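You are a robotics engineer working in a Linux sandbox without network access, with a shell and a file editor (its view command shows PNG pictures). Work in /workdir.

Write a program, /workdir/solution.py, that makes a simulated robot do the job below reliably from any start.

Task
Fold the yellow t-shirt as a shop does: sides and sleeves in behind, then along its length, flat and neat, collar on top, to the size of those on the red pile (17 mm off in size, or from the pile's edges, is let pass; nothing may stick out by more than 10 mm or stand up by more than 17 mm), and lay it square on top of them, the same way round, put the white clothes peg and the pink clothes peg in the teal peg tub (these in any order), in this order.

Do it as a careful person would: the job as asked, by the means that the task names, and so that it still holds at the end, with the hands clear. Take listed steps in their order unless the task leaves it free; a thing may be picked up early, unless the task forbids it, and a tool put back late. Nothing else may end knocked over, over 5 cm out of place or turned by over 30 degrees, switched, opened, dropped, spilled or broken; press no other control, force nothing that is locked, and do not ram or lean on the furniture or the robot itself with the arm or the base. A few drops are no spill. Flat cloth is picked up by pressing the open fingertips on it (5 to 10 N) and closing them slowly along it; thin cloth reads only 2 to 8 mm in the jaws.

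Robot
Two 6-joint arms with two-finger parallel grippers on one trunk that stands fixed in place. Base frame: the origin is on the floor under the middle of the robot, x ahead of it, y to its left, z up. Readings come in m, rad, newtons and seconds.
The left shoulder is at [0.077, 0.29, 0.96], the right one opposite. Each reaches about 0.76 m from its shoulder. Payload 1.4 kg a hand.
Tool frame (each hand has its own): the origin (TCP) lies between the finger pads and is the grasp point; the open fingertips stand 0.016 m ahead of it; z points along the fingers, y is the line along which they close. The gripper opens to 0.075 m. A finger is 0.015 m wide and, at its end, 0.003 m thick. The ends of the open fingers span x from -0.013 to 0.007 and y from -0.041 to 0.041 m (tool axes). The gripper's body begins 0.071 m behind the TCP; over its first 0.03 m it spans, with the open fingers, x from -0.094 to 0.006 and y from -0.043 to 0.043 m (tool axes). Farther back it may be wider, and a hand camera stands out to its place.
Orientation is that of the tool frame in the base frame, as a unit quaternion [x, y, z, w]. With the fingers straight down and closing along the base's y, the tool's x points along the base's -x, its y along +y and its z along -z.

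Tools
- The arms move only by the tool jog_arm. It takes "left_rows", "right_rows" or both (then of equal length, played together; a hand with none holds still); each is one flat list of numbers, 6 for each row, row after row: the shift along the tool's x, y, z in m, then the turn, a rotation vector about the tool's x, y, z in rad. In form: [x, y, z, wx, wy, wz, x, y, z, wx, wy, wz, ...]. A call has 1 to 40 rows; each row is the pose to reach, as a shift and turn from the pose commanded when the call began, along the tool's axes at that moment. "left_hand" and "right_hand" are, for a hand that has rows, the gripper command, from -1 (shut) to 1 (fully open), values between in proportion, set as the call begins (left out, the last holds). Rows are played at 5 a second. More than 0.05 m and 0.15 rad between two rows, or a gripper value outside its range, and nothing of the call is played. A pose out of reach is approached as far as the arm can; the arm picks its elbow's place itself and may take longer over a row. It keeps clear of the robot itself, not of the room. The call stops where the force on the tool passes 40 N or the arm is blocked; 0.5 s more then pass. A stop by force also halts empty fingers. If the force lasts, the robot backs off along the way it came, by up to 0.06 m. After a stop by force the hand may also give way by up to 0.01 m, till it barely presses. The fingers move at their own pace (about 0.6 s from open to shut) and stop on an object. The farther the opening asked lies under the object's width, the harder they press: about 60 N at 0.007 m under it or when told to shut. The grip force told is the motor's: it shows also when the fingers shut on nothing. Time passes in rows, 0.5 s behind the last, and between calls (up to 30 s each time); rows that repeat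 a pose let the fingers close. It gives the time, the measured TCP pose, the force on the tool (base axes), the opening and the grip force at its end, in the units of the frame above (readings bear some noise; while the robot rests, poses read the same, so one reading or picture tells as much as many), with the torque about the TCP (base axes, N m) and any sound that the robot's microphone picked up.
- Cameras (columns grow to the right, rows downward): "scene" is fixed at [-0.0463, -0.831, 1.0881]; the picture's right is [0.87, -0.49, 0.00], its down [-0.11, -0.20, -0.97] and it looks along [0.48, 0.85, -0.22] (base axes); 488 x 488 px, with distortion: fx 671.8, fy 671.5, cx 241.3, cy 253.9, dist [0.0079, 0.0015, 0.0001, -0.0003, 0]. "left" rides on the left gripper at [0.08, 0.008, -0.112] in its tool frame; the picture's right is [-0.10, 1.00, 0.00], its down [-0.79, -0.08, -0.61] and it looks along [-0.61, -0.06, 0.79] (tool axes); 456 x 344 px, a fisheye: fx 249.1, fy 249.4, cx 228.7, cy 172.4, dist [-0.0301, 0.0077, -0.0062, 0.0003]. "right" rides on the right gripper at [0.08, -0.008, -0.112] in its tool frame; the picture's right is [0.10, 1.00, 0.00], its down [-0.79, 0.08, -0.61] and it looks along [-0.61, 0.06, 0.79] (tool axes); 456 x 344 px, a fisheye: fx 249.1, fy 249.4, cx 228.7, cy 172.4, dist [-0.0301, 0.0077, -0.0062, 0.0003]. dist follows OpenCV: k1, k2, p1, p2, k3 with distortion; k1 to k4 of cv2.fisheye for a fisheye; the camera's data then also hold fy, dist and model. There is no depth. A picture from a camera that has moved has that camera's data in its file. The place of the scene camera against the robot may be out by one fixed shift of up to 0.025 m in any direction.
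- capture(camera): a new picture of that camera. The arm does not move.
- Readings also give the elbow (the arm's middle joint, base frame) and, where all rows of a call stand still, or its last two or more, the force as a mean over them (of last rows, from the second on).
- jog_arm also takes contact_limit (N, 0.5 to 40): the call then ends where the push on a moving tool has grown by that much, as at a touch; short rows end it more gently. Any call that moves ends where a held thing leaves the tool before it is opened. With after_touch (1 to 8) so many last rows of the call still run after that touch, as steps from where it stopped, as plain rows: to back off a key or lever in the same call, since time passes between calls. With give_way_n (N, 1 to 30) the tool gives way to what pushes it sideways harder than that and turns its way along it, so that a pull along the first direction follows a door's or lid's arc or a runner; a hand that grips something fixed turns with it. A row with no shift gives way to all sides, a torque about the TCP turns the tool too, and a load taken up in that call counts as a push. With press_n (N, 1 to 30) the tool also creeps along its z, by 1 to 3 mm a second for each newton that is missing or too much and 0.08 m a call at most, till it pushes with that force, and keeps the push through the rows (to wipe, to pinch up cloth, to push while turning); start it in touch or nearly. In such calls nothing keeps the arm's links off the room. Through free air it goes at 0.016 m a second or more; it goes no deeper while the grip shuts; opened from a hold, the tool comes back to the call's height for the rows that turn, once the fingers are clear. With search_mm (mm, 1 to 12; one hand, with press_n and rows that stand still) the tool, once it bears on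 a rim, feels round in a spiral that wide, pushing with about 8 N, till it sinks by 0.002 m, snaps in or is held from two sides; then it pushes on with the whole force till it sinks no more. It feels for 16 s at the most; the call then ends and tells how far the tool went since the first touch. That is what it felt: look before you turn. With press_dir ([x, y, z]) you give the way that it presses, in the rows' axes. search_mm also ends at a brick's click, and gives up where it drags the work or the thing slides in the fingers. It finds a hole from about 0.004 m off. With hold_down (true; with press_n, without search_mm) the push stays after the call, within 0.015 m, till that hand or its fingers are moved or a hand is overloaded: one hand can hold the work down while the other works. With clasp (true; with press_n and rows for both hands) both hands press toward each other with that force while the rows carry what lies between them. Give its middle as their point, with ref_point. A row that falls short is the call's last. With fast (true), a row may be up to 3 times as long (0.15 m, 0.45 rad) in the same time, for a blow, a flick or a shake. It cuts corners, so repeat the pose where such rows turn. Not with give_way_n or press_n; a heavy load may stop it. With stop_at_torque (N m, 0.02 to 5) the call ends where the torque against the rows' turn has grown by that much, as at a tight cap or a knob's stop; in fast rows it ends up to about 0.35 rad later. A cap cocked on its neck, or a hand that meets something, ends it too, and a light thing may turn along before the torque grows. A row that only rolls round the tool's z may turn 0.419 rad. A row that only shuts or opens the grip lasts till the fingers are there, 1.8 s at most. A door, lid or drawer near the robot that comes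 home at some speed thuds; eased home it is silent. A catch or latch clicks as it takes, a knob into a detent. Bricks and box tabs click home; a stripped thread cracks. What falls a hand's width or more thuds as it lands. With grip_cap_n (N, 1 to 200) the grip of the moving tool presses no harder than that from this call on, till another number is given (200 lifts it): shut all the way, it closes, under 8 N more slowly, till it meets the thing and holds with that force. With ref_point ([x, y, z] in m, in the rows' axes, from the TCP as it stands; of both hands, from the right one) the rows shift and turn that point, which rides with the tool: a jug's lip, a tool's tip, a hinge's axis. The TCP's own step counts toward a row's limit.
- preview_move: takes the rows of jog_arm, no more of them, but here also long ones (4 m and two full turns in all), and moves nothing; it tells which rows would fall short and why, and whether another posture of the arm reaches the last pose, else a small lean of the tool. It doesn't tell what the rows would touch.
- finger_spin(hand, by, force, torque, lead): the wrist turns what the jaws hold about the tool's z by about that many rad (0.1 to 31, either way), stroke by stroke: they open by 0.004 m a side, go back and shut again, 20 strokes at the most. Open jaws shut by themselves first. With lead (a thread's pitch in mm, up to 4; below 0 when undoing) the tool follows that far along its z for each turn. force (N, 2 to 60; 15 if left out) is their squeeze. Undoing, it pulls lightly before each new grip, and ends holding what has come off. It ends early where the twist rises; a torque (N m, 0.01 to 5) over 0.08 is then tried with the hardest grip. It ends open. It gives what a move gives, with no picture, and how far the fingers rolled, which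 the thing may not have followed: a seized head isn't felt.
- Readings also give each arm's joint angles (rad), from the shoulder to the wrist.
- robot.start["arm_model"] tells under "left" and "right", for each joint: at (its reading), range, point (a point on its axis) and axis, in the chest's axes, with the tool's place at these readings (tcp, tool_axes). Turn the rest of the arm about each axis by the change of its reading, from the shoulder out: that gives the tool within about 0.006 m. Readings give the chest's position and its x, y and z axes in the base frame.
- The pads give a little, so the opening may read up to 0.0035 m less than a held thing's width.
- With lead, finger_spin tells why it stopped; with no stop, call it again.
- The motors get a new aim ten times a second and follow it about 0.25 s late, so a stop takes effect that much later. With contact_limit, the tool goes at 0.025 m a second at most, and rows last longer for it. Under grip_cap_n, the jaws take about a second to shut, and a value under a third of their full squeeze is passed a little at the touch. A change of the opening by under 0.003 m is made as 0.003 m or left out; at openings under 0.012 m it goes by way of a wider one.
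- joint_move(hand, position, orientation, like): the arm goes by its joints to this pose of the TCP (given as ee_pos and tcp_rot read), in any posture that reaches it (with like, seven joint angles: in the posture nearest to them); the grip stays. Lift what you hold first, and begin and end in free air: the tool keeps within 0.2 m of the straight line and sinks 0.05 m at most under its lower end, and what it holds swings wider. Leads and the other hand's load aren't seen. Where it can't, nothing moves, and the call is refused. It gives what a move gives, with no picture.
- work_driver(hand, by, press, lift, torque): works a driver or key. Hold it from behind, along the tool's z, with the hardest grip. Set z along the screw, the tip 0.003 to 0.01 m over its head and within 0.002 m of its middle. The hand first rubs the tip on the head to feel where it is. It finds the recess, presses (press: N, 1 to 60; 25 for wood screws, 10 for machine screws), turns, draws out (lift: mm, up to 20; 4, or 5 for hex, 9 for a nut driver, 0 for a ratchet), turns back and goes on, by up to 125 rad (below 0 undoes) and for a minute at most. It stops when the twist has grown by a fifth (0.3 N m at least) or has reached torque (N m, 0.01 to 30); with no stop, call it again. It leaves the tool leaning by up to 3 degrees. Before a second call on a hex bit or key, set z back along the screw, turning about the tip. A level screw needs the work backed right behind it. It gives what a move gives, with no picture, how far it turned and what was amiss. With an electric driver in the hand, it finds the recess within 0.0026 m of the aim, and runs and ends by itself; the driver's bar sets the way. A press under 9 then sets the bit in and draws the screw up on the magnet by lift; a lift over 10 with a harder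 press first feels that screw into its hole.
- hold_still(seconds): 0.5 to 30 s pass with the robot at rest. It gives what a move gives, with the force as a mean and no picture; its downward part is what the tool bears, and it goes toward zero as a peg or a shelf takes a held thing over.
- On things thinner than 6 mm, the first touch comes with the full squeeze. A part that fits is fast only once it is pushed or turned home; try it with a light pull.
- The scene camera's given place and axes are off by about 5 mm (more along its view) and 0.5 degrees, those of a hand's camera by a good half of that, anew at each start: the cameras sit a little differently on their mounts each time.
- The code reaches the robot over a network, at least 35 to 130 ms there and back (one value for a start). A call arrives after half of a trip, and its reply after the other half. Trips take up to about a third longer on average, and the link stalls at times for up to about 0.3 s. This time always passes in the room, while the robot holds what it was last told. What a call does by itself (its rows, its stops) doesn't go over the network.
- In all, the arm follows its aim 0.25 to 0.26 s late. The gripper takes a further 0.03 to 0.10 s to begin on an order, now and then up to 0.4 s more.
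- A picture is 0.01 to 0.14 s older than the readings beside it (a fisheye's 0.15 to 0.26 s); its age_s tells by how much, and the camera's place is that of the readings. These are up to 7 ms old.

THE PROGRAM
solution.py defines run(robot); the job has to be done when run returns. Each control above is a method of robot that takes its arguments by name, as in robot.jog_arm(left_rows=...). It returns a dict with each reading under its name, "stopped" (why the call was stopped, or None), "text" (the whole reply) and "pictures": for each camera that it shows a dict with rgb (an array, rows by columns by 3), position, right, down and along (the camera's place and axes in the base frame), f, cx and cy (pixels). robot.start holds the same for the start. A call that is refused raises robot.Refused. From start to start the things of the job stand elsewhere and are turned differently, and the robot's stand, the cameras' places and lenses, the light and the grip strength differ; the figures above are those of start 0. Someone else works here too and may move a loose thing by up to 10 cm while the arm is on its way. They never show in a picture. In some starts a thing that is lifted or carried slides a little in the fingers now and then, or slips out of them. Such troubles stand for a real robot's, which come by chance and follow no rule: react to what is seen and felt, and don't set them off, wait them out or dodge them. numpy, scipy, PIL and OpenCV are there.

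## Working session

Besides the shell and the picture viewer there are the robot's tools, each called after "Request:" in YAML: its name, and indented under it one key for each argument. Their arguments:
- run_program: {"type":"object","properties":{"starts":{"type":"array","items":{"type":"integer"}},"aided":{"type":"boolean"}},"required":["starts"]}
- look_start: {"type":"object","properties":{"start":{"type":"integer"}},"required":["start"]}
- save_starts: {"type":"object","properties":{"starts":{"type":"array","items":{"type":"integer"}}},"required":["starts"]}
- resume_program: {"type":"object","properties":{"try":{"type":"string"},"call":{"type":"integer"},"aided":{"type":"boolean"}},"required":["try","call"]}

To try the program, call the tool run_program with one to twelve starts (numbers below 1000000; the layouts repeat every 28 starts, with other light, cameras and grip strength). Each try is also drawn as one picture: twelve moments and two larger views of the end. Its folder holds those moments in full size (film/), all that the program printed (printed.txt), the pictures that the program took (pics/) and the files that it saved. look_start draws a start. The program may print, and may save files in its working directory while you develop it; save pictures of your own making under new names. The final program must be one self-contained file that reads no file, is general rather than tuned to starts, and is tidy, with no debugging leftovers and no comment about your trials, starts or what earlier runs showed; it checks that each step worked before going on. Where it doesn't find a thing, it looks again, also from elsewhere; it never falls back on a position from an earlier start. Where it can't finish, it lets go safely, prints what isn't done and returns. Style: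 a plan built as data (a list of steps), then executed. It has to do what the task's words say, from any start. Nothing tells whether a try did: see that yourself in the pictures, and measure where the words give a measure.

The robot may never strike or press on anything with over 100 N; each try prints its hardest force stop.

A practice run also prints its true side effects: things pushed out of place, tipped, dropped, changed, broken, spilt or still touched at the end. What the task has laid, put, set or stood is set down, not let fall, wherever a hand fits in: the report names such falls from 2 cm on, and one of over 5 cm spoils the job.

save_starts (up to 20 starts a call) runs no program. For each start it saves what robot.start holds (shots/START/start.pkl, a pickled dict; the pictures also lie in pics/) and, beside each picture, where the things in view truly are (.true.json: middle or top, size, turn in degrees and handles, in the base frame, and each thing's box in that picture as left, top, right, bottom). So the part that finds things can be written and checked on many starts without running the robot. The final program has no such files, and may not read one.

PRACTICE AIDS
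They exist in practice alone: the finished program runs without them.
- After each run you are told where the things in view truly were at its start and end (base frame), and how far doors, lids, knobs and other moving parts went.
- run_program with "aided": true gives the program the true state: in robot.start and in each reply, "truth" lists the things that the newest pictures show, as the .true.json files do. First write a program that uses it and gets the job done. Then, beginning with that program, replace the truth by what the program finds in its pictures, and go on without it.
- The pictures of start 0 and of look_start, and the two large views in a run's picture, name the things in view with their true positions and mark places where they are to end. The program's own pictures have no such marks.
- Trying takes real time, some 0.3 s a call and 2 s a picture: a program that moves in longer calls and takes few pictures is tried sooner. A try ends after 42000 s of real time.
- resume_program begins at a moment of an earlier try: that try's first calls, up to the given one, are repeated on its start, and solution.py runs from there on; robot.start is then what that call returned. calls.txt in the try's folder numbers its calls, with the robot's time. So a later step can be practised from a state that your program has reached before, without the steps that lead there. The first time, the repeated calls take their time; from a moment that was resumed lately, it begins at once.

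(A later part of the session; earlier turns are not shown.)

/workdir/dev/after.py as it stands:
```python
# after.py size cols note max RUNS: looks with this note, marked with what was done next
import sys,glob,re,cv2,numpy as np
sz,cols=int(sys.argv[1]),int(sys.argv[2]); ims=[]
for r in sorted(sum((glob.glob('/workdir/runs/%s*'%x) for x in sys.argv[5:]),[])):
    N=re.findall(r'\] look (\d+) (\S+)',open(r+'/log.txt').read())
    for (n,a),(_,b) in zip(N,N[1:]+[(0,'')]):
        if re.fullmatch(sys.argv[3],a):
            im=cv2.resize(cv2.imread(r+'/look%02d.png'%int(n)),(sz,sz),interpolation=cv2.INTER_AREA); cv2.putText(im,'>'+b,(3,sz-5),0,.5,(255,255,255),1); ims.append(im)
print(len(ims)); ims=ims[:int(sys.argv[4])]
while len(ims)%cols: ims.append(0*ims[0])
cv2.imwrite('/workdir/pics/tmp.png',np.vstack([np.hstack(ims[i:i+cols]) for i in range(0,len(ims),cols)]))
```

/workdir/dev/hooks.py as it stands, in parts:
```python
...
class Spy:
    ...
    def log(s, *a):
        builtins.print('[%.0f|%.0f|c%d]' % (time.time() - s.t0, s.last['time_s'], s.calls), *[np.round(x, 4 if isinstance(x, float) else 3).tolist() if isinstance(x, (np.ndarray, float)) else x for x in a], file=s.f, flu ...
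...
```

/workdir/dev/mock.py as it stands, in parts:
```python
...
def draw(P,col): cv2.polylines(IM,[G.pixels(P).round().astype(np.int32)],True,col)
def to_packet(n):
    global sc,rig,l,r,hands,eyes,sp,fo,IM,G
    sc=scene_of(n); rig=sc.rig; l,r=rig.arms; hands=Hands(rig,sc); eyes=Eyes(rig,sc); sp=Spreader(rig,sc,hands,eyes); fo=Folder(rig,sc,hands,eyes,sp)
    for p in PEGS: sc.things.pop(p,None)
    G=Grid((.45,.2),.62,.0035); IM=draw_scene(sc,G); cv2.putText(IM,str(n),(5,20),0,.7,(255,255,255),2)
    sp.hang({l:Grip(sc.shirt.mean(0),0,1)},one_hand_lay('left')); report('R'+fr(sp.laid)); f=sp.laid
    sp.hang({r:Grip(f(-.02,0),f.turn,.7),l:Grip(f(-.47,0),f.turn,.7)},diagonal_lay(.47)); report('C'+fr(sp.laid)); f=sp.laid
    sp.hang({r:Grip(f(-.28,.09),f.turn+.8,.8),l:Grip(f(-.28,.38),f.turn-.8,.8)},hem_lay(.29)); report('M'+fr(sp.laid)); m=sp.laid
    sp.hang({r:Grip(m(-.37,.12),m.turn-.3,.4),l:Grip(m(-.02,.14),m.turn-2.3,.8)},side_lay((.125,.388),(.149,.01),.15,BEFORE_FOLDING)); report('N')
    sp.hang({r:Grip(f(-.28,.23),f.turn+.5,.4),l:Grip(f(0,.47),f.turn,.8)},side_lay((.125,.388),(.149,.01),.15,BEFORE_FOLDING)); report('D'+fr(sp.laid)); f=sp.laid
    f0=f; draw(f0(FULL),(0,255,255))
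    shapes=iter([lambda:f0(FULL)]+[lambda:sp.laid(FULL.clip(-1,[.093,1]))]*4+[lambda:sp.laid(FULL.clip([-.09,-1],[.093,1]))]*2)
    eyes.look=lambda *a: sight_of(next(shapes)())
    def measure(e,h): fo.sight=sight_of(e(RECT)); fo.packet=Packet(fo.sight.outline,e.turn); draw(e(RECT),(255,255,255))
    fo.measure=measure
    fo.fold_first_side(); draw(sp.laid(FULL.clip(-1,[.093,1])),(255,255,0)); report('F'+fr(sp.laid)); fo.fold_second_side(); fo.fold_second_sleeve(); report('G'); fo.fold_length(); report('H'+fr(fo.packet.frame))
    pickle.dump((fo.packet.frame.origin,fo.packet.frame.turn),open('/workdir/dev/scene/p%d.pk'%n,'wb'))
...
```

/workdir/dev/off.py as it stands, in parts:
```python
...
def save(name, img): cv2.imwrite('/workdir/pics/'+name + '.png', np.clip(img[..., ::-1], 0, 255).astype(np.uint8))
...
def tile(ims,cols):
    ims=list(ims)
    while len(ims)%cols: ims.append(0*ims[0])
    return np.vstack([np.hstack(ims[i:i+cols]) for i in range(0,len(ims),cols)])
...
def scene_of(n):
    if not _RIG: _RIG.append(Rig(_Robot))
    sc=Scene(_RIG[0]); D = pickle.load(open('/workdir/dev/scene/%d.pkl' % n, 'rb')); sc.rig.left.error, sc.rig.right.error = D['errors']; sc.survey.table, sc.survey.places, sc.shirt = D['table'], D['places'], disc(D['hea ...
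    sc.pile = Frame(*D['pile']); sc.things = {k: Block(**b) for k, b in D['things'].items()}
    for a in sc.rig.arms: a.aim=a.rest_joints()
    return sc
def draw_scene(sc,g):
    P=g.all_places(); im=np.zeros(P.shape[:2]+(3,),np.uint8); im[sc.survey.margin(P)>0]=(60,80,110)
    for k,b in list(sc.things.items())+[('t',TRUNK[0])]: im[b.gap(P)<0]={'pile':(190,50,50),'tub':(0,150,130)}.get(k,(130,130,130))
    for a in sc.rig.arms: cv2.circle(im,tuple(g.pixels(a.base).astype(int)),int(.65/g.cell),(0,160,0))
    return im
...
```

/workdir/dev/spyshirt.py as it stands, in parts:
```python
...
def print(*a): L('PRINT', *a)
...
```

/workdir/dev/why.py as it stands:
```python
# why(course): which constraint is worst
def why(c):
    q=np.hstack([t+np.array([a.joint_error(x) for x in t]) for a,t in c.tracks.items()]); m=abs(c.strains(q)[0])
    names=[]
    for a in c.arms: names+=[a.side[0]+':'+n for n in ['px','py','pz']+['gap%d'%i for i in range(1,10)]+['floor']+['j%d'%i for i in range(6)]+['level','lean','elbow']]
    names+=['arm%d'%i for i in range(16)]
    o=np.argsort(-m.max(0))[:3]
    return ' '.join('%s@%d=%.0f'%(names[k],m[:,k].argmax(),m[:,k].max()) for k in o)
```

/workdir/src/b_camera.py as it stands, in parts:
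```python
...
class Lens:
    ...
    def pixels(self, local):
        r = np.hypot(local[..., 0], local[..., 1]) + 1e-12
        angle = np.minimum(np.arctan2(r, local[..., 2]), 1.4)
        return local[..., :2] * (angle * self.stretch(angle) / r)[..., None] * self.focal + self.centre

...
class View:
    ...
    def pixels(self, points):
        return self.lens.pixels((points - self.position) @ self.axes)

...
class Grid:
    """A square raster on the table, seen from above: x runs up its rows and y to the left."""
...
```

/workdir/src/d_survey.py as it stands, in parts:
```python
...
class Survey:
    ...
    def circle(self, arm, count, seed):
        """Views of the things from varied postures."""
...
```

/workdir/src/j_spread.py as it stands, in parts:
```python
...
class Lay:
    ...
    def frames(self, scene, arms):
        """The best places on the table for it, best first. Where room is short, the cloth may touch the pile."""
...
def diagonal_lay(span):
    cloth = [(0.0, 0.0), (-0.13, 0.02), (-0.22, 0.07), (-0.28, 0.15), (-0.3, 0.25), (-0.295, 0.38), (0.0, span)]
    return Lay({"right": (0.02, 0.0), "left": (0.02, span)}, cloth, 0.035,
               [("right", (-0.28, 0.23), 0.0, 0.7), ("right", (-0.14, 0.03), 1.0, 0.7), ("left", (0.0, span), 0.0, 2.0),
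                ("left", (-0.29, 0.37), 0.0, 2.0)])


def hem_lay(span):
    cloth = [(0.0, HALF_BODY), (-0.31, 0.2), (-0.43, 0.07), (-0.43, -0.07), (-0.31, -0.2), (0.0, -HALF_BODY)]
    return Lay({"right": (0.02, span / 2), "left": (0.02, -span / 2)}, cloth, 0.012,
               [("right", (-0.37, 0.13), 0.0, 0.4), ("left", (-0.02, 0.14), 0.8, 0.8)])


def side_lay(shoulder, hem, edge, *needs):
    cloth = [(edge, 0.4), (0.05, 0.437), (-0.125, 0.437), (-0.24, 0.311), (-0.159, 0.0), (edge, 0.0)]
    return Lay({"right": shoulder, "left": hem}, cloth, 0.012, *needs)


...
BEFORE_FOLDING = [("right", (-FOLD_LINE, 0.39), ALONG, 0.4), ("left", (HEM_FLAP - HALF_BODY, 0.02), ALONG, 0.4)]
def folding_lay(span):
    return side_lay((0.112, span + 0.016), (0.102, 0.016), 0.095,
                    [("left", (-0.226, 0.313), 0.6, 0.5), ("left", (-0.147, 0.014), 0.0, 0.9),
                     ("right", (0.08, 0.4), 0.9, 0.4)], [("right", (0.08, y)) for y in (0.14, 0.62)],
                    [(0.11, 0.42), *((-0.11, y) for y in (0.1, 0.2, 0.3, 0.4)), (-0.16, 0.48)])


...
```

```bash
cd /workdir && sed -n 23,33p dev/off.py; sed -i 's/sp=Spreader(rig,sc,hands,eyes);/sp=Spreader(rig,sc,hands,eyes,None);/' dev/mock.py; ls dev/scene | head -80 | tr '\n' ' '; timeout 500 python3 dev/mock.py 198 201 211 186 2>&1 | cut -c1-600
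```

```text
def scene_of(n):
    if not _RIG: _RIG.append(Rig(_Robot))
    sc=Scene(_RIG[0]); D = pickle.load(open('/workdir/dev/scene/%d.pkl' % n, 'rb')); sc.rig.left.error, sc.rig.right.error = D['errors']; sc.survey.table, sc.survey.places, sc.shirt = D['table'], D['places'], disc(D['heap'], .17)
    sc.pile = Frame(*D['pile']); sc.things = {k: Block(**b) for k, b in D['things'].items()}
    for a in sc.rig.arms: a.aim=a.rest_joints()
    return sc
def draw_scene(sc,g):
    P=g.all_places(); im=np.zeros(P.shape[:2]+(3,),np.uint8); im[sc.survey.margin(P)>0]=(60,80,110)
    for k,b in list(sc.things.items())+[('t',TRUNK[0])]: im[b.gap(P)<0]={'pile':(190,50,50),'tub':(0,150,130)}.get(k,(130,130,130))
    for a in sc.rig.arms: cv2.circle(im,tuple(g.pixels(a.base).astype(int)),int(.65/g.cell),(0,160,0))
    return im
0.pkl 1.pkl 100.pkl 104.pkl 11.pkl 111.pkl 112.pkl 113.pkl 114.pkl 117.pkl 118.pkl 119.pkl 12.pkl 123.pkl 127.pkl 128.pkl 13.pkl 130.pkl 131.pkl 136.pkl 14.pkl 140.pkl 141.pkl 142.pkl 143.pkl 144.pkl 146.pkl 147.pkl 148.pkl 149.pkl 15.pkl 150.pkl 151.pkl 153.pkl 154.pkl 156.pkl 157.pkl 159.pkl 16.pkl 160.pkl 161.pkl 162.pkl 163.pkl 164.pkl 165.pkl 166.pkl 167.pkl 168.pkl 169.pkl 17.pkl 170.pkl 171.pkl 172.pkl 173.pkl 174.pkl 175.pkl 176.pkl 177.pkl 178.pkl 179.pkl 18.pkl 180.pkl 181.pkl 182.pkl 184.pkl 185.pkl 187.pkl 188.pkl 189.pkl 19.pkl 190.pkl 191.pkl 192.pkl 193.pkl 196.pkl 197.pkl 198.pkl 199.pkl 2.pkl 20.pkl 
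 198: R(0.38 0.16 -85) l1 | C(0.56 0.12 9) rl1 | M(0.26 0.49 147) rl!(r:gap5@54=11 r:py@54=4 r:px@54=4) rl!(r:gap3@54=8 r:py@54=6 r:gap1@54=6) rl4 | N rl!(r:gap5@51=8 r:gap2@51=5 r:pz@51=4) rl!(r:gap5@51=17 r:py@51=9 r:gap2@51=7) rl3 | D(0.59 0.56 128) rl2 | F(0.36 0.64 174) lr1 | G l1 l1 | H(0.31 0.31 -6) lr!(r:gap5@50=6 r:py@50=4 l:level@11=4) lr!(l:level@11=2 r:gap5@50=2 arm5@11=1) lr3 | 17s
 201: R(0.42 0.16 -67) l1 | C(0.57 0.19 14) rl1 | M(0.29 0.47 142) rl!(r:gap5@54=18 r:py@54=8 r:gap3@53=8) rl!(r:gap5@54=18 r:py@54=9 r:px@54=7) rl4 | N rl!(r:gap5@50=24 r:py@50=14 r:pz@50=9) rl!(r:gap5@50=11 r:pz@50=5 r:py@50=5) rl!(r:gap5@50=22 r:py@50=11 r:pz@50=8) | D(0.29 0.47 142) rl!(r:gap3@48=9 r:gap1@11=6 r:py@48=6) rl!(r:gap1@11=6 r:gap5@48=5 r:elbow@11=4) rl!(r:gap3@47=6 r:gap1@11=6 r:pz@47=4) | TROUBLE the line of the first fold is out of reach lr!(r:gap5@11=17 r:gap2@12=13 r:gap1@12=11) lr!(r:gap5@11=17 r:gap2@12=13 r:gap1@12=11) lr!(r:gap5@11=17 r:gap3@12=12 r:gap1@13=9) | 19s
 211: R(0.34 0.20 -80) l1 | C(0.57 0.12 14) rl1 | M(0.34 0.49 133) rl2 | N rl2 | D(0.55 0.53 156) rl1 | F(0.24 0.68 -172) lr1 | G l1 l1 | H(0.26 0.35 8) lr!(r:gap5@50=19 r:py@50=15 r:gap9@50=9) lr!(r:gap5@51=15 r:py@51=7 r:px@51=5) lr4 | 14s
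 186: Traceback (most recent call last):
  File "/workdir/dev/mock.py", line 46, in <module>
    try: to_packet(n)
         ~~~~~~~~~^^^
  File "/workdir/dev/mock.py", line 27, in to_packet
    sc=scene_of(n); rig=sc.rig; l,r=rig.arms; hands=Hands(rig,sc); eyes=Eyes(rig,sc); sp=Spreader(rig,sc,hands,eyes,None); fo=Folder(rig,sc,hands,eyes,sp)
  File "<string>", line 25, in scene_of
FileNotFoundError: [Errno 2] No such file or directory: '/workdir/dev/scene/186.pkl'
```

View /workdir/pics/tmp.png

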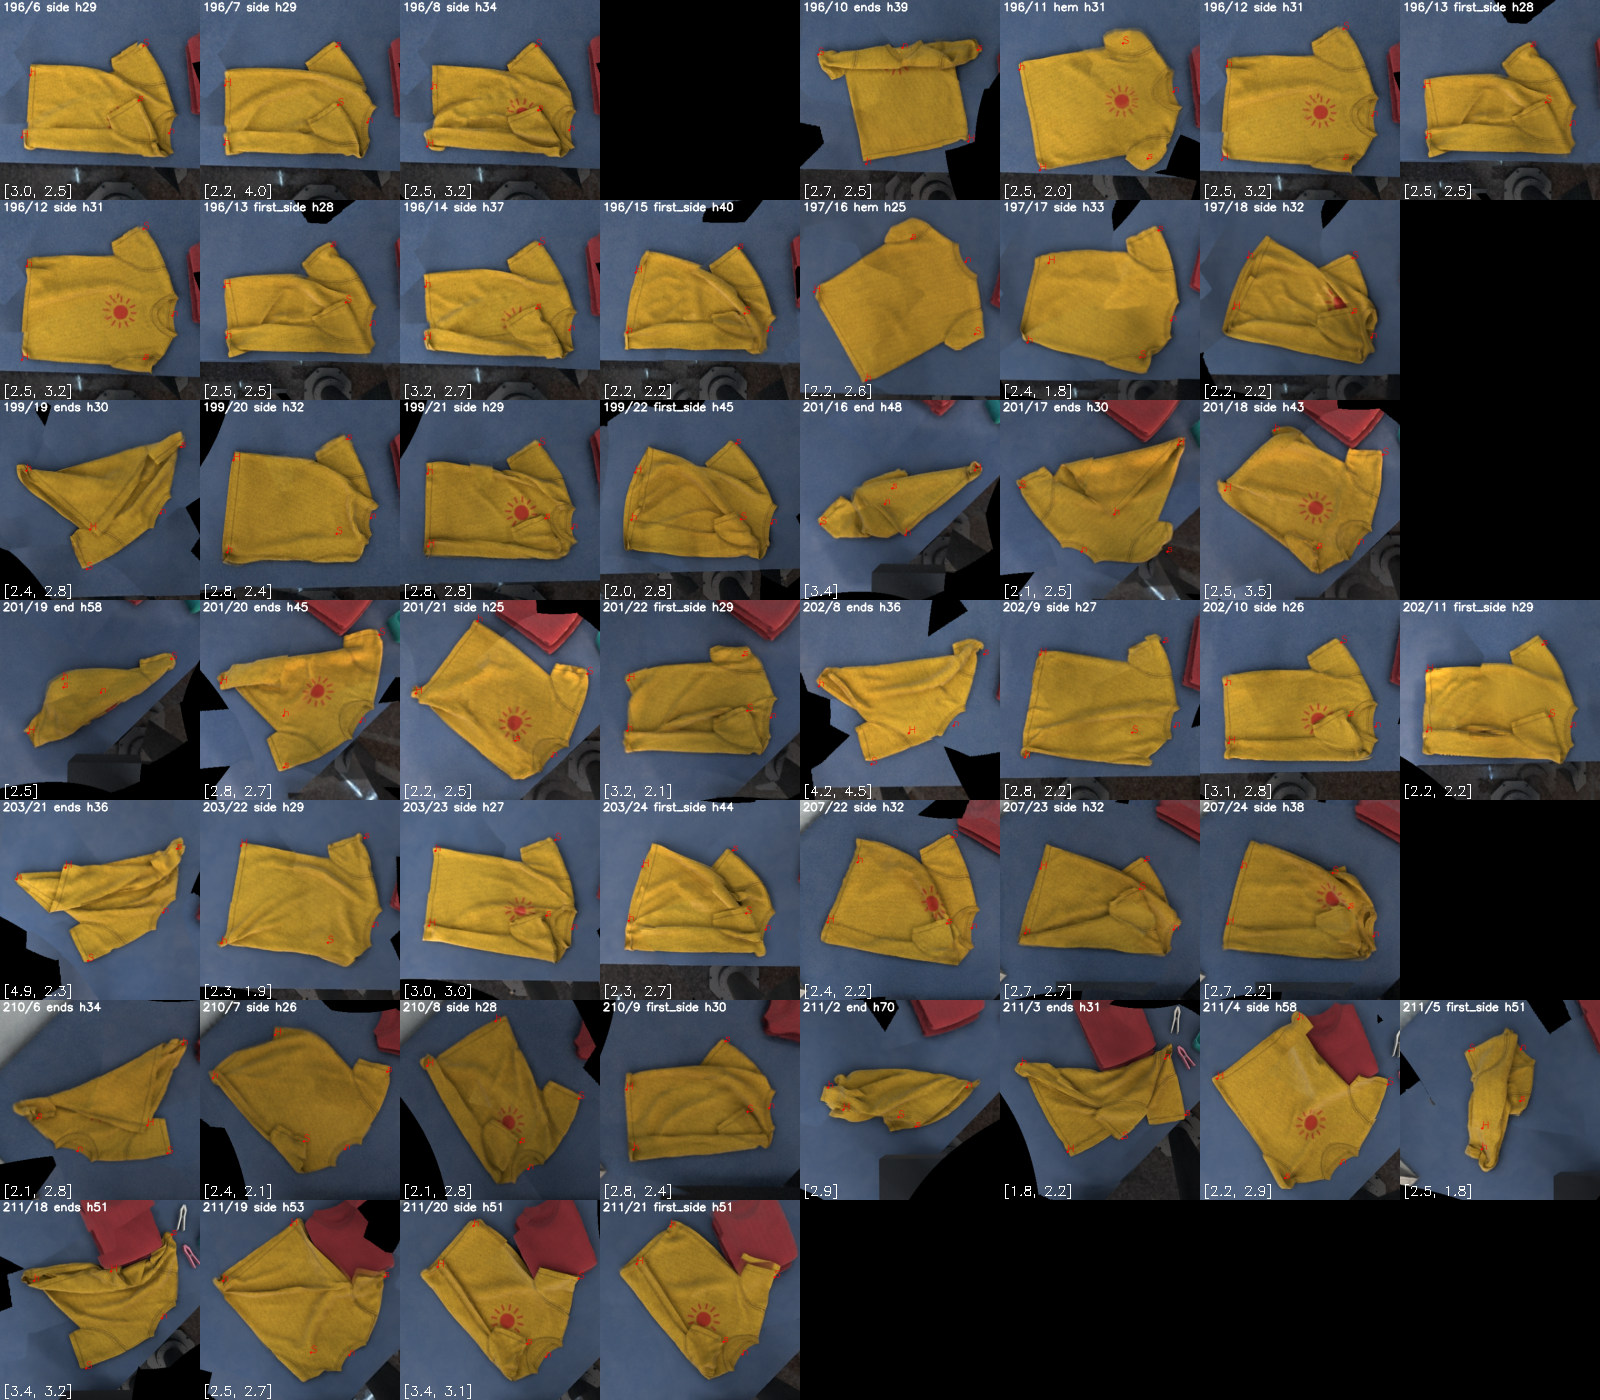

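```bash
cd /workdir && cat > dev/lays.py <<'E'
# lays.py scenes...: where each lay would be put
exec(open('/workdir/dev/mock.py').read().split("def to_packet")[0])
IMS=[]
for n in map(int,sys.argv[1:]):
    sc=scene_of(n); rig=sc.rig; A={a.side:a for a in rig.arms}
    G=Grid((.45,.25),.6,.003); IM=draw_scene(sc,G); cv2.putText(IM,'%d (%d)'%(n,n%28),(5,20),0,.7,(255,255,255),2)
    for lay,col in ((side_lay((.125,.39),(.13,.016),.145,BEFORE_FOLDING),(255,255,0)),(folding_lay(.38),(255,255,255)),(hem_lay(.29),(0,255,255)),(diagonal_lay(.49),(255,0,255))):
        f=next(lay.frames(sc,A)); draw(f(lay.rim.points),col)
        for h in lay.hands.values(): cv2.circle(IM,tuple(G.pixels(f(h)).astype(int)),3,col,-1)
    IMS.append(IM)
save('tmp',tile(IMS,4))
E
timeout 500 python3 dev/lays.py 198 201 211 130 170 173 127 210 2>&1 | tail -3
```

```text
(no output)
```

View /workdir/pics/tmp.png

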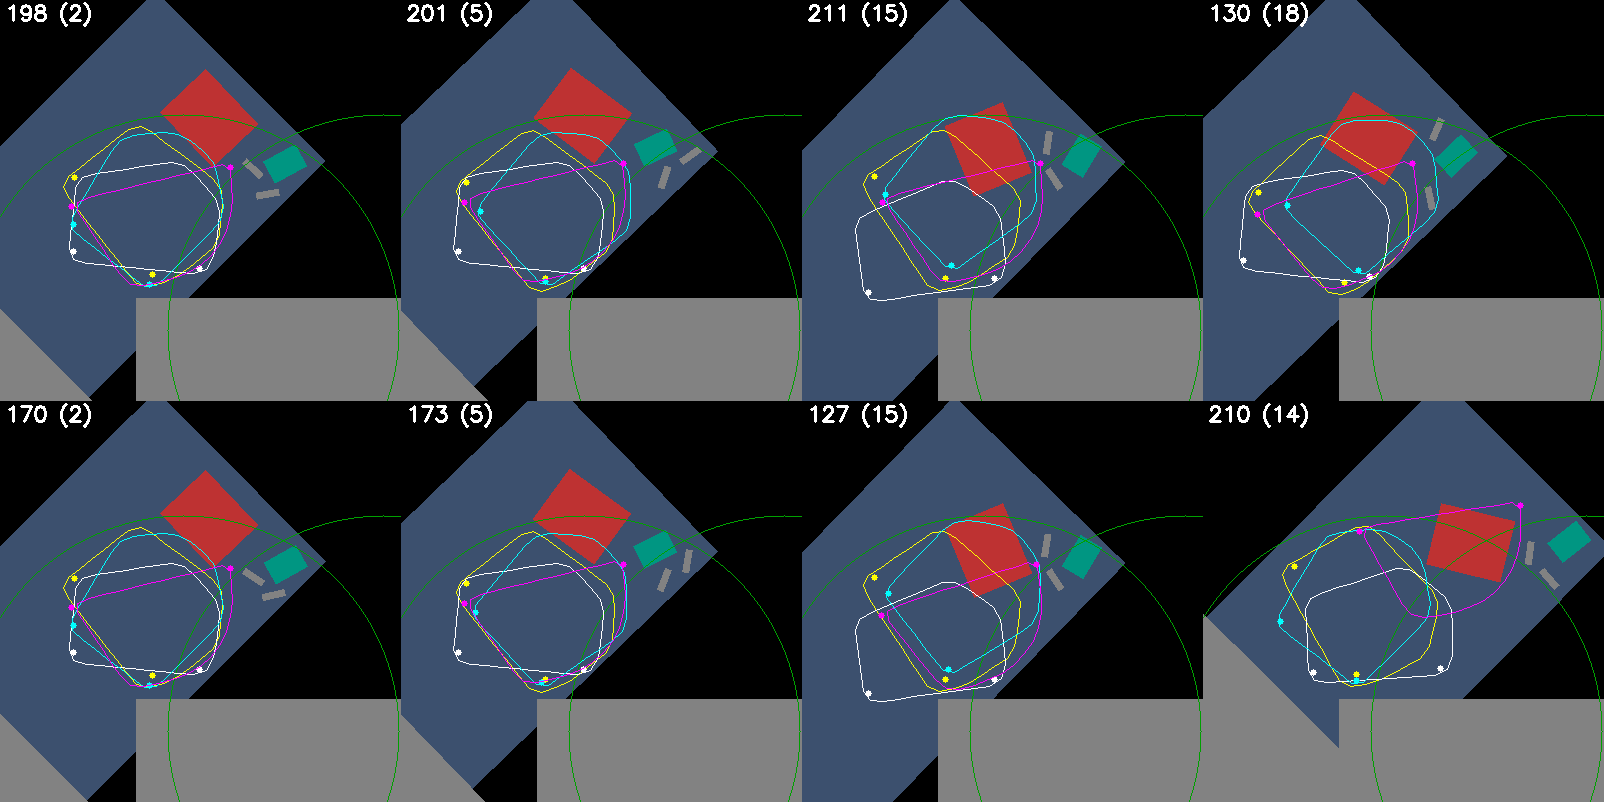

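```bash
cd /workdir && grep -B4 "pinch False" runs/05[0-2]_*/log.txt | grep -v "lay \|look\|pose" | cut -c6-190 | tail -60; sed -n '/def spare_reach/,/def within_reach/p' src/c_motion.py src/a_geometry.py
```

```text
052_start201/log.txt-[674|267|c198]   course l 59 58 0.9 
052_start201/log.txt-[717|286|c203]   open from [0.0]
052_start201/log.txt:[733|289|c205]   pinch False [0.0] [[-19.0, -11.0, 113.0]]

052_start201/log.txt-[1392|431|c279]    !! jog_arm ["right hand out of reach, approached as far as the arm can: row 2 (row 2: the arm would meet the robot's body; short by 0.004 m and 0
052_start201/log.txt-[1392|431|c279]   open from [18.3, 17.8]
052_start201/log.txt-[1423|435|c282]   RECOVER right
052_start201/log.txt-[1424|437|c284]   RECOVER left
052_start201/log.txt:[1425|438|c285]   pinch False [0.0, 0.0] [[1.0, -138.0, 132.0], [5.0, 81.0, 182.0]]

052_start201/log.txt-[1874|539|c340]  try ends [0.413, 0.188] [0.316, 0.621]
052_start201/log.txt-[1878|542|c341]   course rl 43 76 1.1 
052_start201/log.txt-[1919|549|c346]   open from [2.0, 0.0]
052_start201/log.txt:[1937|552|c348]   pinch False [0.0, 0.0] [[-22.0, -78.0, 105.0], [0.0, 62.0, 120.0]]

052_start201/log.txt-[3551|882|c522]   open from [36.0]
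052_start201/log.txt-[3553|884|c524]    !! jog_arm ['left hand out of reach, approached as far as the arm can: row 1 (row 1: joint 4 at its end (1 is at the shoulder); short by 0.007 m 
052_start201/log.txt-[3554|885|c525]   RECOVER left
052_start201/log.txt:[3554|886|c526]   pinch False [0.0] [[52.0, 42.0, 218.0]]

052_start202/log.txt-[484|226|c168]  try hem [0.517, 0.108] [0.689, 0.294]
052_start202/log.txt-[486|226|c168]   course rl 51 204 1.6 
052_start202/log.txt-[538|237|c173]   open from [2.8, 0.0]
052_start202/log.txt:[559|240|c175]   pinch False [0.0, 0.0] [[-13.0, -85.0, 104.0], [-35.0, 61.0, 102.0]]

052_start202/log.txt-[3106|749|c453]  try ends [0.477, 0.022] [0.669, 0.389]
052_start202/log.txt-[3112|754|c454]   course rl 45 127 3.6 r:gap5@40=1 r:px@40=1 r:pz@40=1
052_start202/log.txt-[3167|761|c459]   open from [2.8, 0.0]
052_start202/log.txt:[3201|764|c461]   pinch False [0.0, 0.0] [[-17.0, -68.0, 112.0], [-32.0, 63.0, 104.0]]

052_start208/log.txt-[106|117|c100] STEP move the pegs out of the way
052_start208/log.txt-[109|122|c103]   at white peg [0.389, 0.054] 0.32
052_start208/log.txt-[111|124|c104]   course r 31 24 0.7 
052_start208/log.txt-[116|131|c109]   open from [0.0]
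052_start208/log.txt:[118|134|c111]   pinch False [0.0] [[-6.0, -5.0, 114.0]]

052_start211/log.txt-[887|280|c205]  try ends [0.322, 0.223] [0.195, 0.602]
052_start211/log.txt-[891|284|c206]   course rl 42 75 1.2 
052_start211/log.txt-[934|291|c211]   open from [1.6, 0.0]
052_start211/log.txt:[954|294|c213]   pinch False [0.0, 0.0] [[-20.0, -80.0, 105.0], [8.0, 67.0, 120.0]]

052_start211/log.txt-[961|302|c220]  try ends [0.369, 0.253] [0.198, 0.605]
052_start211/log.txt-[966|306|c221]   course rl 43 78 1.1 
052_start211/log.txt-[1013|313|c226]   open from [2.3, 0.0]
052_start211/log.txt:[1035|316|c228]   pinch False [0.0, 0.0] [[-20.0, -84.0, 103.0], [6.0, 66.0, 118.0]]

052_start211/log.txt-[2297|566|c364]  try ends [0.298, 0.223] [0.264, 0.658]
052_start211/log.txt-[2301|570|c365]   course rl 43 78 1.1 
052_start211/log.txt-[2340|577|c370]   open from [3.2, 0.0]
052_start211/log.txt:[2371|580|c372]   pinch False [0.0, 0.0] [[-13.0, -83.0, 108.0], [-1.0, 58.0, 118.0]]

052_start211/log.txt-[2803|684|c432] STEP fold in the first side
052_start211/log.txt-[2807|689|c433]   course lr 43 197 1.6 
052_start211/log.txt-[2838|695|c438]   open from [2.3, 0.0]
052_start211/log.txt:[2855|698|c440]   pinch False [0.0, 0.0] [[-27.0, 72.0, 107.0], [-12.0, -91.0, 99.0]]

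052_start211/log.txt-[2865|711|c448]   course l 59 60 1.0 
052_start211/log.txt-[2902|717|c453]   open from [0.0]
052_start211/log.txt-[2927|717|c453]    MOVED folded red t-shirt [0.618, 0.277, 0.766] [0.615, 0.284, 0.771]
052_start211/log.txt:[2928|720|c455]   pinch False [0.0] [[-8.0, -0.0, 116.0]]
    def spare_reach(self, places, height):
        """Roughly how much farther the fingertips could go."""
        return 0.77 - np.hypot(self.distance(places) - SHOULDER, (TABLE + height - self.base[2]) * 1.1)

    def spare_pinch(self, places, closing, twist):
        """The same with both fingertips on the table, closing within `twist` of a direction."""
        askew = abs(wrap(closing - self.bearing(places) - np.pi / 2, np.pi))
        return 0.52 + 0.13 * np.cos(np.maximum(askew - twist, 0)) - self.distance(places)

    def within_reach(self, place, height):
```

```bash
cd /workdir && cat dev/spyon.py | cut -c1-330; sed -n '/^class Rig/,/def look_at/p' src/c_motion.py
```

```text
SPY = None
# why(course): which constraint is worst
def why(c):
    q=np.hstack([t+np.array([a.joint_error(x) for x in t]) for a,t in c.tracks.items()]); m=abs(c.strains(q)[0])
    names=[]
    for a in c.arms: names+=[a.side[0]+':'+n for n in ['px','py','pz']+['gap%d'%i for i in range(1,10)]+['floor']+['j%d'%i for i in range(6)]+['level','lean','elbow']]
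    names+=['arm%d'%i for i in range(16)]
    o=np.argsort(-m.max(0))[:3]
    return ' '.join('%s@%d=%.0f'%(names[k],m[:,k].argmax(),m[:,k].max()) for k in o)
def L(*a): SPY.log(*a)
def watch(cls, name, tell):
    old = getattr(cls, name)
    def new(self, *a, **k):
        r = old(self, *a, **k); tell(self, r, *a, **k); return r
    setattr(cls, name, new)
def pack(V): return [(v.arm.side, cv2.imencode('.jpg', v.rgb[..., ::-1], [1, 97, cv2.IMWRITE_JPEG_SAMPLING_FACTOR, cv2.IMWRITE_JPEG_SAMPLING_FACTOR_444])[1], v.position, v.axes, v.shut, v.q, v.way) for v in V]
def mm(arms): return [round(a.width * 1000, 1) for a in arms]
watch(Course, '__init__', lambda s, r, *a: (s.grasp or not s.sound) and L('  course', ''.join(a.side[0] for a in s.arms), s.length, round(s.cost), round(s.fault, 1), why(s) * bool(s.fault > 3)))
watch(Hands, 'take', lambda s, r, c, *a: L('  pinch', r, mm(c.arms), [((a.pose()[0] - w.places[HOLD_ROW]) * 1000).round().tolist() for a, w in zip(c.arms, c.ways)]))
watch(Hands, 'follow', lambda s, r, c, *a: L('  follow', r, mm(c.arms), [((a.pose()[0] - w.places[-1]) * 1000).round().tolist() for a, w in zip(c.arms, c.ways)]))
_lg = Hands.let_go
def let_go(s, arms, *o): L('  open from', mm(arms)); _lg(s, arms, *o)
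Hands.let_go = let_go
watch(Rig, 'recover', lambda s, r, a: L('  RECOVER', a.side))
watch(Scene, 'locate', lambda s, r, n: L('  at', n, r.centre, round(r.turn, 2)))
def keep_scene(sc):
    sv = sc.survey; pickle.dump(dict(errors=[a.error for a in sc.rig.arms], table=sv.table, places=sv.places, heap=sc.shirt.mean(0), pile=(sc.pile.origin, sc.pile.turn), things={k: vars(b) for k, b in sc.things.items()}), open('/workdir/dev/scene/%d.pkl' % START, 'wb'))
def load_scene(sc, n):
    D = pickle.load(open('/workdir/dev/scene/%d.pkl' % n, 'rb')); sc.rig.left.error, sc.rig.right.error = D['errors']; sc.survey.table, sc.survey.places, sc.shirt = D['table'], D['places'], disc(D['heap'], .17)
    sc.pile = Frame(*D['pile']); sc.things = {k: Block(**b) for k, b in D['things'].items()}
class Rig:
    """Moves both arms in the base frame, making up for their calibration and friction."""

    def __init__(self, robot):
        self.robot, self.time = robot, 0.0
        self.left, self.right = Arm("left", robot.start), Arm("right", robot.start)
        self.arms = self.right.partner, self.left.partner = [self.left, self.right]
        self.outlooks = {arm: self.make_outlooks(arm) for arm in self.arms}

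    def call(self, control, **arguments):
        """Calls a control and notes its readings; False if the robot refused or broke off."""
        try:
            reply = getattr(self.robot, control)(**arguments)
        except self.robot.Refused:
            return False
        self.time = reply["time_s"]
        for arm in self.arms:
            arm.update(reply)
        return not reply["stopped"] and "out of reach" not in reply["text"]

    def get_in_step(self, arm, *postures):
        """An absolute move to the first posture that the robot accepts, after which the commanded pose is known."""
        for q in postures:
            p, tool = forward(arm.base, q)
            arm.way = np.sign(q - arm.read)
            if self.call("joint_move", hand=arm.side, position=(p - TIP_AHEAD * tool[:, 2]).tolist(),
                         orientation=Rotation.from_matrix(tool).as_quat().tolist()):
                arm.aim, arm.command, arm.in_step = q.copy(), q.copy(), True
                return
        raise Trouble(f"the {arm.side} arm is stuck")

    def recover(self, arm):
        """After a call that broke off: up into free air and back in step."""
        p, tool = forward(arm.base, arm.read)
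        away = 0.04 * UP * (p[2] < TABLE + 0.12) + 0.02 * unit(forward(arm.base, arm.rest_joints())[0] - p)
        rows = [float(x) for share in (0.7, 1.4) for x in (*(share * tool.T @ away), 0, 0, 0)]
        self.call("jog_arm", **{arm.side + "_rows": rows})
        self.get_in_step(arm, np.clip(arm.read, JOINT_LOW + 0.05, JOINT_HIGH - 0.05), arm.rest_joints())

    @staticmethod
    def commands(arm, track, pushes):
        """Joint commands that lead the track by the friction and press down with the given forces."""
        way, last, out = arm.way, arm.aim, []
        for q, push in zip(track, pushes):
            way = np.clip(way + (q - last) / 0.004, -1, 1)
            points, axes, tool = skeleton(arm.base, q)
            torque = np.cross(axes, points[5] + tool @ TIP - points) @ (-push * UP)
            out.append(q + JOINT_LAG * way + torque / JOINT_STIFFNESS)
            last = q
        return np.clip(out, JOINT_LOW - [0, 0, 0.08, 0.03, 0.03, 0.04], JOINT_HIGH + 0.035), way

    def play(self, tracks, jaws=None, push=0.0, settle=0):
        """Plays joint tracks of equal length; False if the robot broke them off."""
        count = len(next(iter(tracks.values())))
        plans, ways = {}, {}
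        for arm, track in tracks.items():
            commands, ways[arm] = self.commands(arm, track, np.broadcast_to(push, count))
            plans[arm] = [arm.command, *commands, *[commands[-1]] * settle]
        longest, i = 0.0, 1
        while i < len(plans[arm]):
            size = max(self.row_size(a, plan[i - 1], plan[i]) for a, plan in plans.items())
            if size > 2.9:
                for plan in plans.values():
                    plan.insert(i, (plan[i - 1] + plan[i]) / 2)
            else:
                longest, i = max(longest, size), i + 1
        for first in range(1, i, 40):
            call = {"fast": True} if longest > 0.98 else {}
            for arm, plan in plans.items():
                call[arm.side + "_rows"] = self.rows(arm, plan[first - 1], plan[first:first + 40])
                if jaws and arm in jaws:
                    arm.jaw = jaws[arm]
                    call[arm.side + "_hand"] = float(np.clip(2 * arm.jaw / JAW_OPEN - 1, -1, 1))
            if not self.call("jog_arm", **call):
                for arm in plans:
                    arm.aim, arm.command, arm.in_step = arm.read.copy(), arm.read.copy(), False
                return False
        for arm, plan in plans.items():
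            arm.aim, arm.command, arm.way = np.array(tracks[arm][-1]), plan[-1], ways[arm]
        return True

    def allows(self, tracks):
        """Asks the robot whether it would follow these tracks."""
        call = {}
        for arm, track in tracks.items():
            commands = self.commands(arm, track, np.zeros(len(track)))[0]
            call[arm.side + "_rows"] = self.rows(arm, arm.command, commands[::-1 - len(track) // 40][::-1])
        try:
            return "would meet" not in self.robot.preview_move(**call)["text"]
        except self.robot.Refused:
            return True

    @staticmethod
    def rows(arm, origin, commands):
        p0, tool0 = forward(arm.base, origin)
        rows = []
        for q in commands:
            p, tool = forward(arm.base, q)
            rows += [*(tool0.T @ (p - p0 - TIP_AHEAD * (tool[:, 2] - tool0[:, 2]))), *turn_of(tool0.T @ tool)]
        return [float(x) for x in rows]

    def row_size(self, arm, q0, q1):
        row = self.rows(arm, q0, [q1])
        return max(norm(row[:3]) / 0.05, norm(row[3:]) / 0.15)

    def swing(self, goals, jaws=None, settle=0, floor=0.1):
        """Moves by the joints through free air, keeping the fingertips `floor` above the table on the way."""
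        count = int(max(np.ceil(abs((q - arm.aim) * [1, 1, 1, 0.7, 0.7, 0.6]).max() / 0.2) for arm, q in goals.items()))
        count = max(count, 1)
        tracks = {}
        for arm, goal in goals.items():
            tracks[arm] = [arm.aim + (goal - arm.aim) * i / count for i in range(1, count + 1)]
            for q in tracks[arm][:-1]:
                while forward(arm.base, q)[0][2] < TABLE + floor and q[1] > -0.9:
                    q[1] -= 0.03
        if not self.play(tracks, jaws, settle=settle):
            for arm in goals:
                self.recover(arm)

    def grip(self, jaws, rows=3, push=0.0):
        return self.play({arm: [arm.aim] * rows for arm in jaws}, jaws, push)

    def rest(self, *arms):
        goals = {arm: arm.rest_joints() for arm in arms if abs(arm.rest_joints() - arm.aim).max() > 0.02}
        if goals:
            self.swing(goals)

    def snap(self, arm):
        return View(arm, np.array(self.robot.capture(camera=arm.side)["pictures"][arm.side]["rgb"]))

    def view_from(self, arm, q):
        self.swing({arm: q}, {arm: 0.0}, settle=2)
        if arm.width > 0.004:
            self.grip({arm: 0.0}, 2)
        return self.snap(arm)

    @staticmethod
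    def make_outlooks(arm):
        """Postures well above the table to look from, with the camera's place and axes in each."""
        postures = np.random.default_rng(1).uniform([-1.2, -0.5, 0.5, 0.3, -0.8, -1.8], [1.2, 1.3, 2.0, 1.48, 0.8, 1.8],
                                                    (7000, 6))
        kept = []
        for q in postures:
            p, tool = forward(arm.base, q)
            if p[2] > TABLE + 0.17 and 0.22 < p[0] < 0.7 and tool[2, 2] < -0.5 and -0.1 < p[1] * arm.sign < 0.48:
                kept.append((q, p + tool @ arm.mount[0], tool @ arm.mount[1]))
        return [np.array(column) for column in zip(*kept)]

    def outlook_quality(self, arm, points):
        """For each outlook and point, how sharply and how squarely the point is seen past the other arm."""
        _, places, axes = self.outlooks[arm]
        offsets = points - places[:, None]
        at = np.clip(arm.lens.pixels(offsets @ axes), 0, [455, 343]).astype(int)
        clear = ndimage.binary_erosion(clear_pixels(arm.side, True), iterations=6)
        balls = bodies(arm.partner.base, arm.partner.aim)[3] - places[:, None]
        along = np.maximum(unit(offsets) @ balls.transpose(0, 2, 1), 0)
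        hidden = (norm(balls)[:, None]**2 - along**2 < BALLS**2).any(-1)
        return (clear[at[..., 1], at[..., 0]] & ~hidden) * abs(offsets[..., 2])**3 / norm(offsets)**4

    def free_outlooks(self, arm):
        """Parks the other arm unless it holds something, and tells which outlooks can be reached past it."""
        other = arm.partner
        if not other.holding:
            self.rest(other)
        balls = bodies(arm.base, np.linspace(arm.rest_joints(), self.outlooks[arm][0], 3)[1:])[3]
        gaps = norm(balls[..., None, :] - bodies(other.base, other.aim)[3]) - BALLS - BALLS[:, None]
        return gaps.min((0, 2, 3)) > 0.05

    def look_at(self, arm, places, count):
```

```bash
cd /workdir && python3 dev/after.py 170 10 ends 70 052
```

```text
58
```

View /workdir/pics/tmp.png

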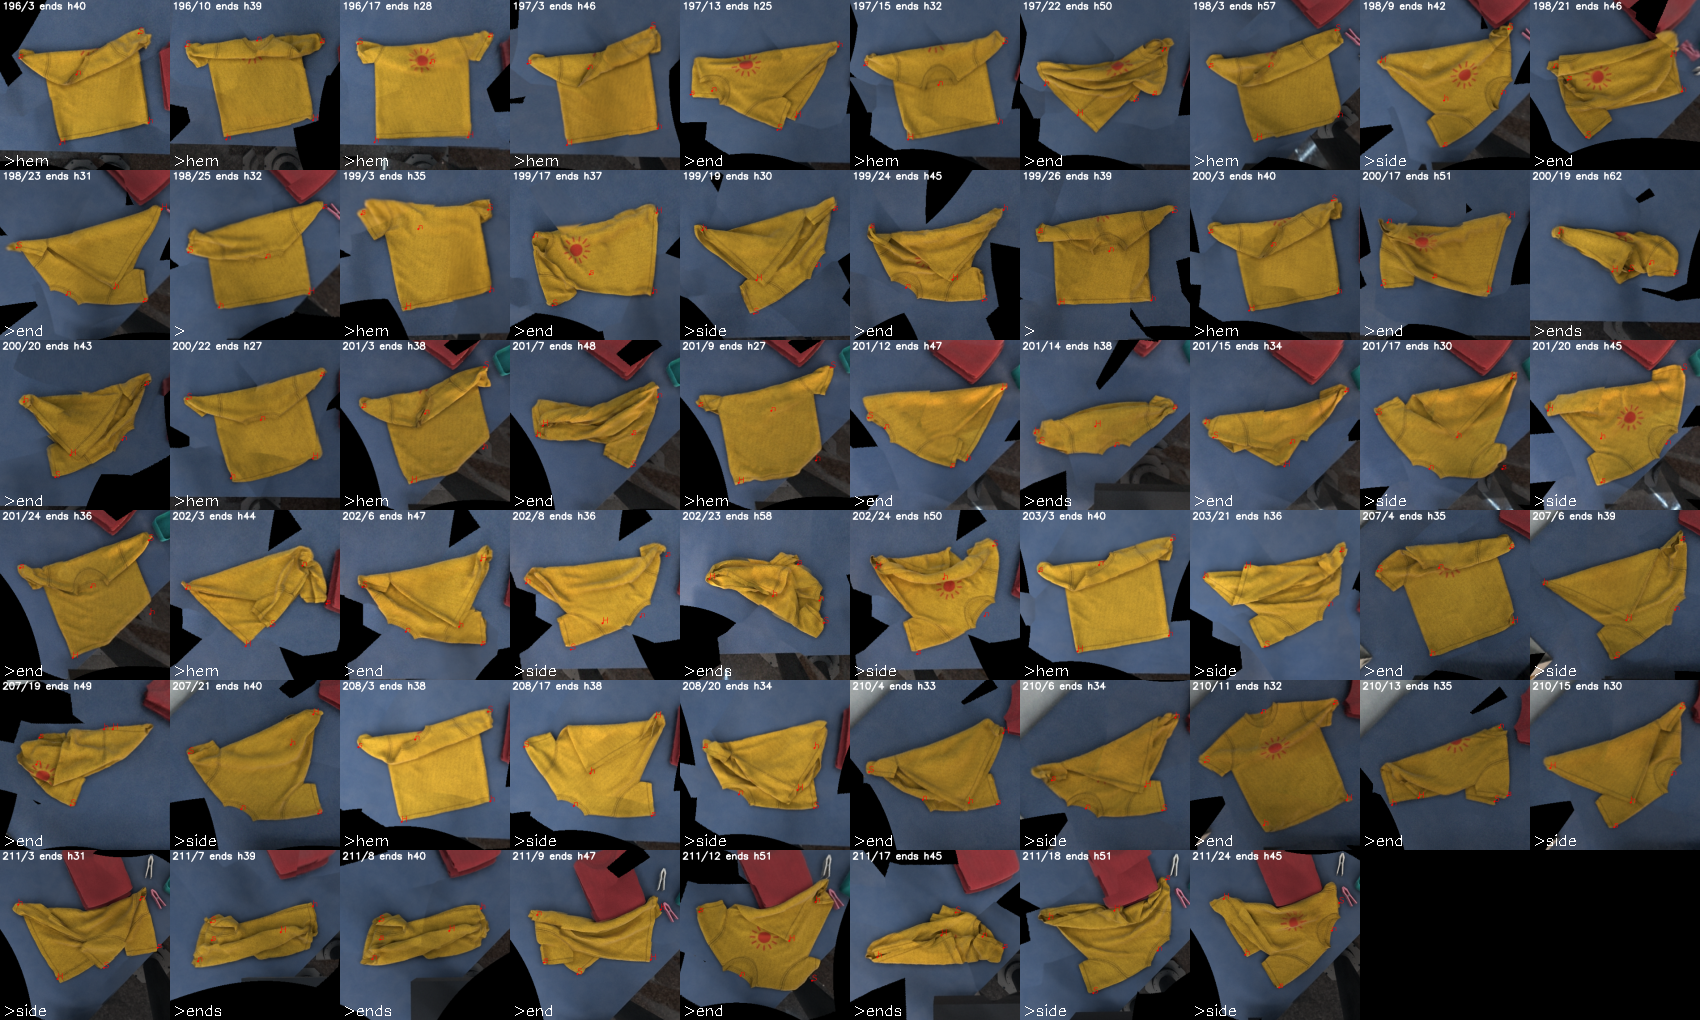

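```bash
cd /workdir && cat > dev/endside.py <<'E'
import sys,glob,re
R=[]
for r in sorted(sum((glob.glob('/workdir/runs/%s_*'%x) for x in sys.argv[2:]),[])):
    parts=re.split(r'\] look (?=\d+ )',open(r+'/log.txt').read())[1:]
    N=[p.split()[1] for p in parts]
    for i,p in enumerate(parts[:-2]):
        if N[i]==sys.argv[1] and N[i+1]=='side':
            m=re.search(r'pose .*\] (\S+) (up)? ?(\[.*\])',p)
            if m: R.append((eval(m[3]),m[1],r[-12:-9]+r[-3:]+'/'+p.split()[0],' '.join(n[:5] for n in N[i+2:i+6])))
for x in sorted(R): print(*x)
E
python3 dev/endside.py ends 048 049 050 051 052
```

```text
[0.0, 0.66, 0.0, 0.41] 3.72 050192/3 first side end end
[0.0, 0.73, 0.0, 0.42] 3.84 048166/3 first side first side
[0.02, 0.47, 0.02, 0.42] 3.65 052211/3 first end ends ends
[0.04, 0.63, 0.0, 0.4] 3.69 048164/3 first side first secon
[0.09, 0.78, 0.14, 0.27] 2.36 049168/13 side first secon secon
[0.11, 0.61, 0.0, 0.44] 3.73 048167/3 first secon secon its_l
[0.18, 0.69, 0.07, 0.54] 3.89 049174/3 first side first end
[0.22, 0.71, 0.11, 0.23] 2.37 052202/24 first secon secon its_l
[0.26, 0.61, 0.0, 0.3] 3.7 050185/11 first secon secon its_l
[0.34, 0.65, 0.18, 0.23] 2.62 049175/12 first secon secon its_l
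[0.57, 0.79, 0.08, 0.32] 2.44 052211/18 side first end end
[0.64, 0.47, 0.44, 0.23] 2.47 049175/8 side end ends side
[0.65, 0.85, 0.26, 0.43] 2.41 049168/8 side first end ends
[0.7, 0.23, 0.69, 0.33] 1.13 050182/4 side side first end
[0.7, 0.47, 0.51, 0.32] 2.42 049171/3 first side first secon
[0.81, 0.86, 0.48, 0.47] 2.42 050185/7 side end ends side
[0.83, 0.66, 0.26, 0.39] 2.48 052202/8 side first side first
[0.83, 0.85, 0.36, 0.46] 2.58 052207/6 side first secon secon
[0.84, 0.47, 0.5, 0.28] 0.95 048160/14 first secon secon its_l
[0.85, 0.75, 0.36, 0.43] 2.27 049181/11 first secon secon its_l
[0.87, 0.65, 0.18, 0.39] 2.55 052199/19 side first end ends
[0.88, 0.23, 0.57, 0.3] 0.98 052208/20 end end
[0.88, 0.4, 0.72, 0.42] 1.13 052208/17 end ends side end
[0.91, 0.46, 0.5, 0.3] 1.16 052207/21 side side end
[0.91, 0.72, 0.18, 0.44] 2.42 050190/8 side side side first
[0.91, 0.86, 0.08, 0.4] 2.54 049170/5 side side first end
[0.93, 0.06, 0.89, 0.43] 1.14 052210/6 side first end ends
[0.93, 0.72, 0.28, 0.41] 2.36 050180/3 side side first secon
[0.93, 0.87, 0.21, 0.44] 2.24 049181/7 side end ends side
[0.94, 0.43, 0.71, 0.4] 1.37 048154/4 first secon secon its_l
[0.95, 0.59, 0.45, 0.37] 2.48 052201/20 first end ends end
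[0.95, 0.79, 0.31, 0.42] 2.42 050191/5 side first secon secon
[0.96, 0.71, 0.2, 0.38] 2.57 052203/21 side first
[0.96, 0.81, 0.23, 0.45] 2.7 052210/15 first secon secon its_l
[0.97, 0.53, 0.68, 0.43] 1.15 052201/17 end ends side first
[0.98, 0.51, 0.24, 0.33] 2.69 052198/9 first secon secon its_l
[0.98, 0.65, 0.39, 0.42] 2.45 048167/11 first side first side
```

```bash
cd /workdir && cat dev/len.py | cut -c1-250; python3 dev/len.py 052 300 6
```

```text
# len.py RUN size cols [starts]: after first fold, hem corner, sleeve, length fold
exec(open('/workdir/dev/off.py').read())
import re
ims=[]; N=int(sys.argv[2])
for r in sorted(glob.glob('/workdir/runs/%s_*'%sys.argv[1])):
    if sys.argv[4:] and r.split('start')[1] not in sys.argv[4:]: continue
    t=open(r+'/log.txt').read()
    for n in re.findall(r'\] look (\d+) its_length',t):
        for k in (int(n)-1,int(n)): ims.append(cv2.resize(cv2.imread(r+'/look%02d.png'%k)[...,::-1],(N,N),interpolation=cv2.INTER_AREA))
save('tmp',tile(ims,int(sys.argv[3])))
```

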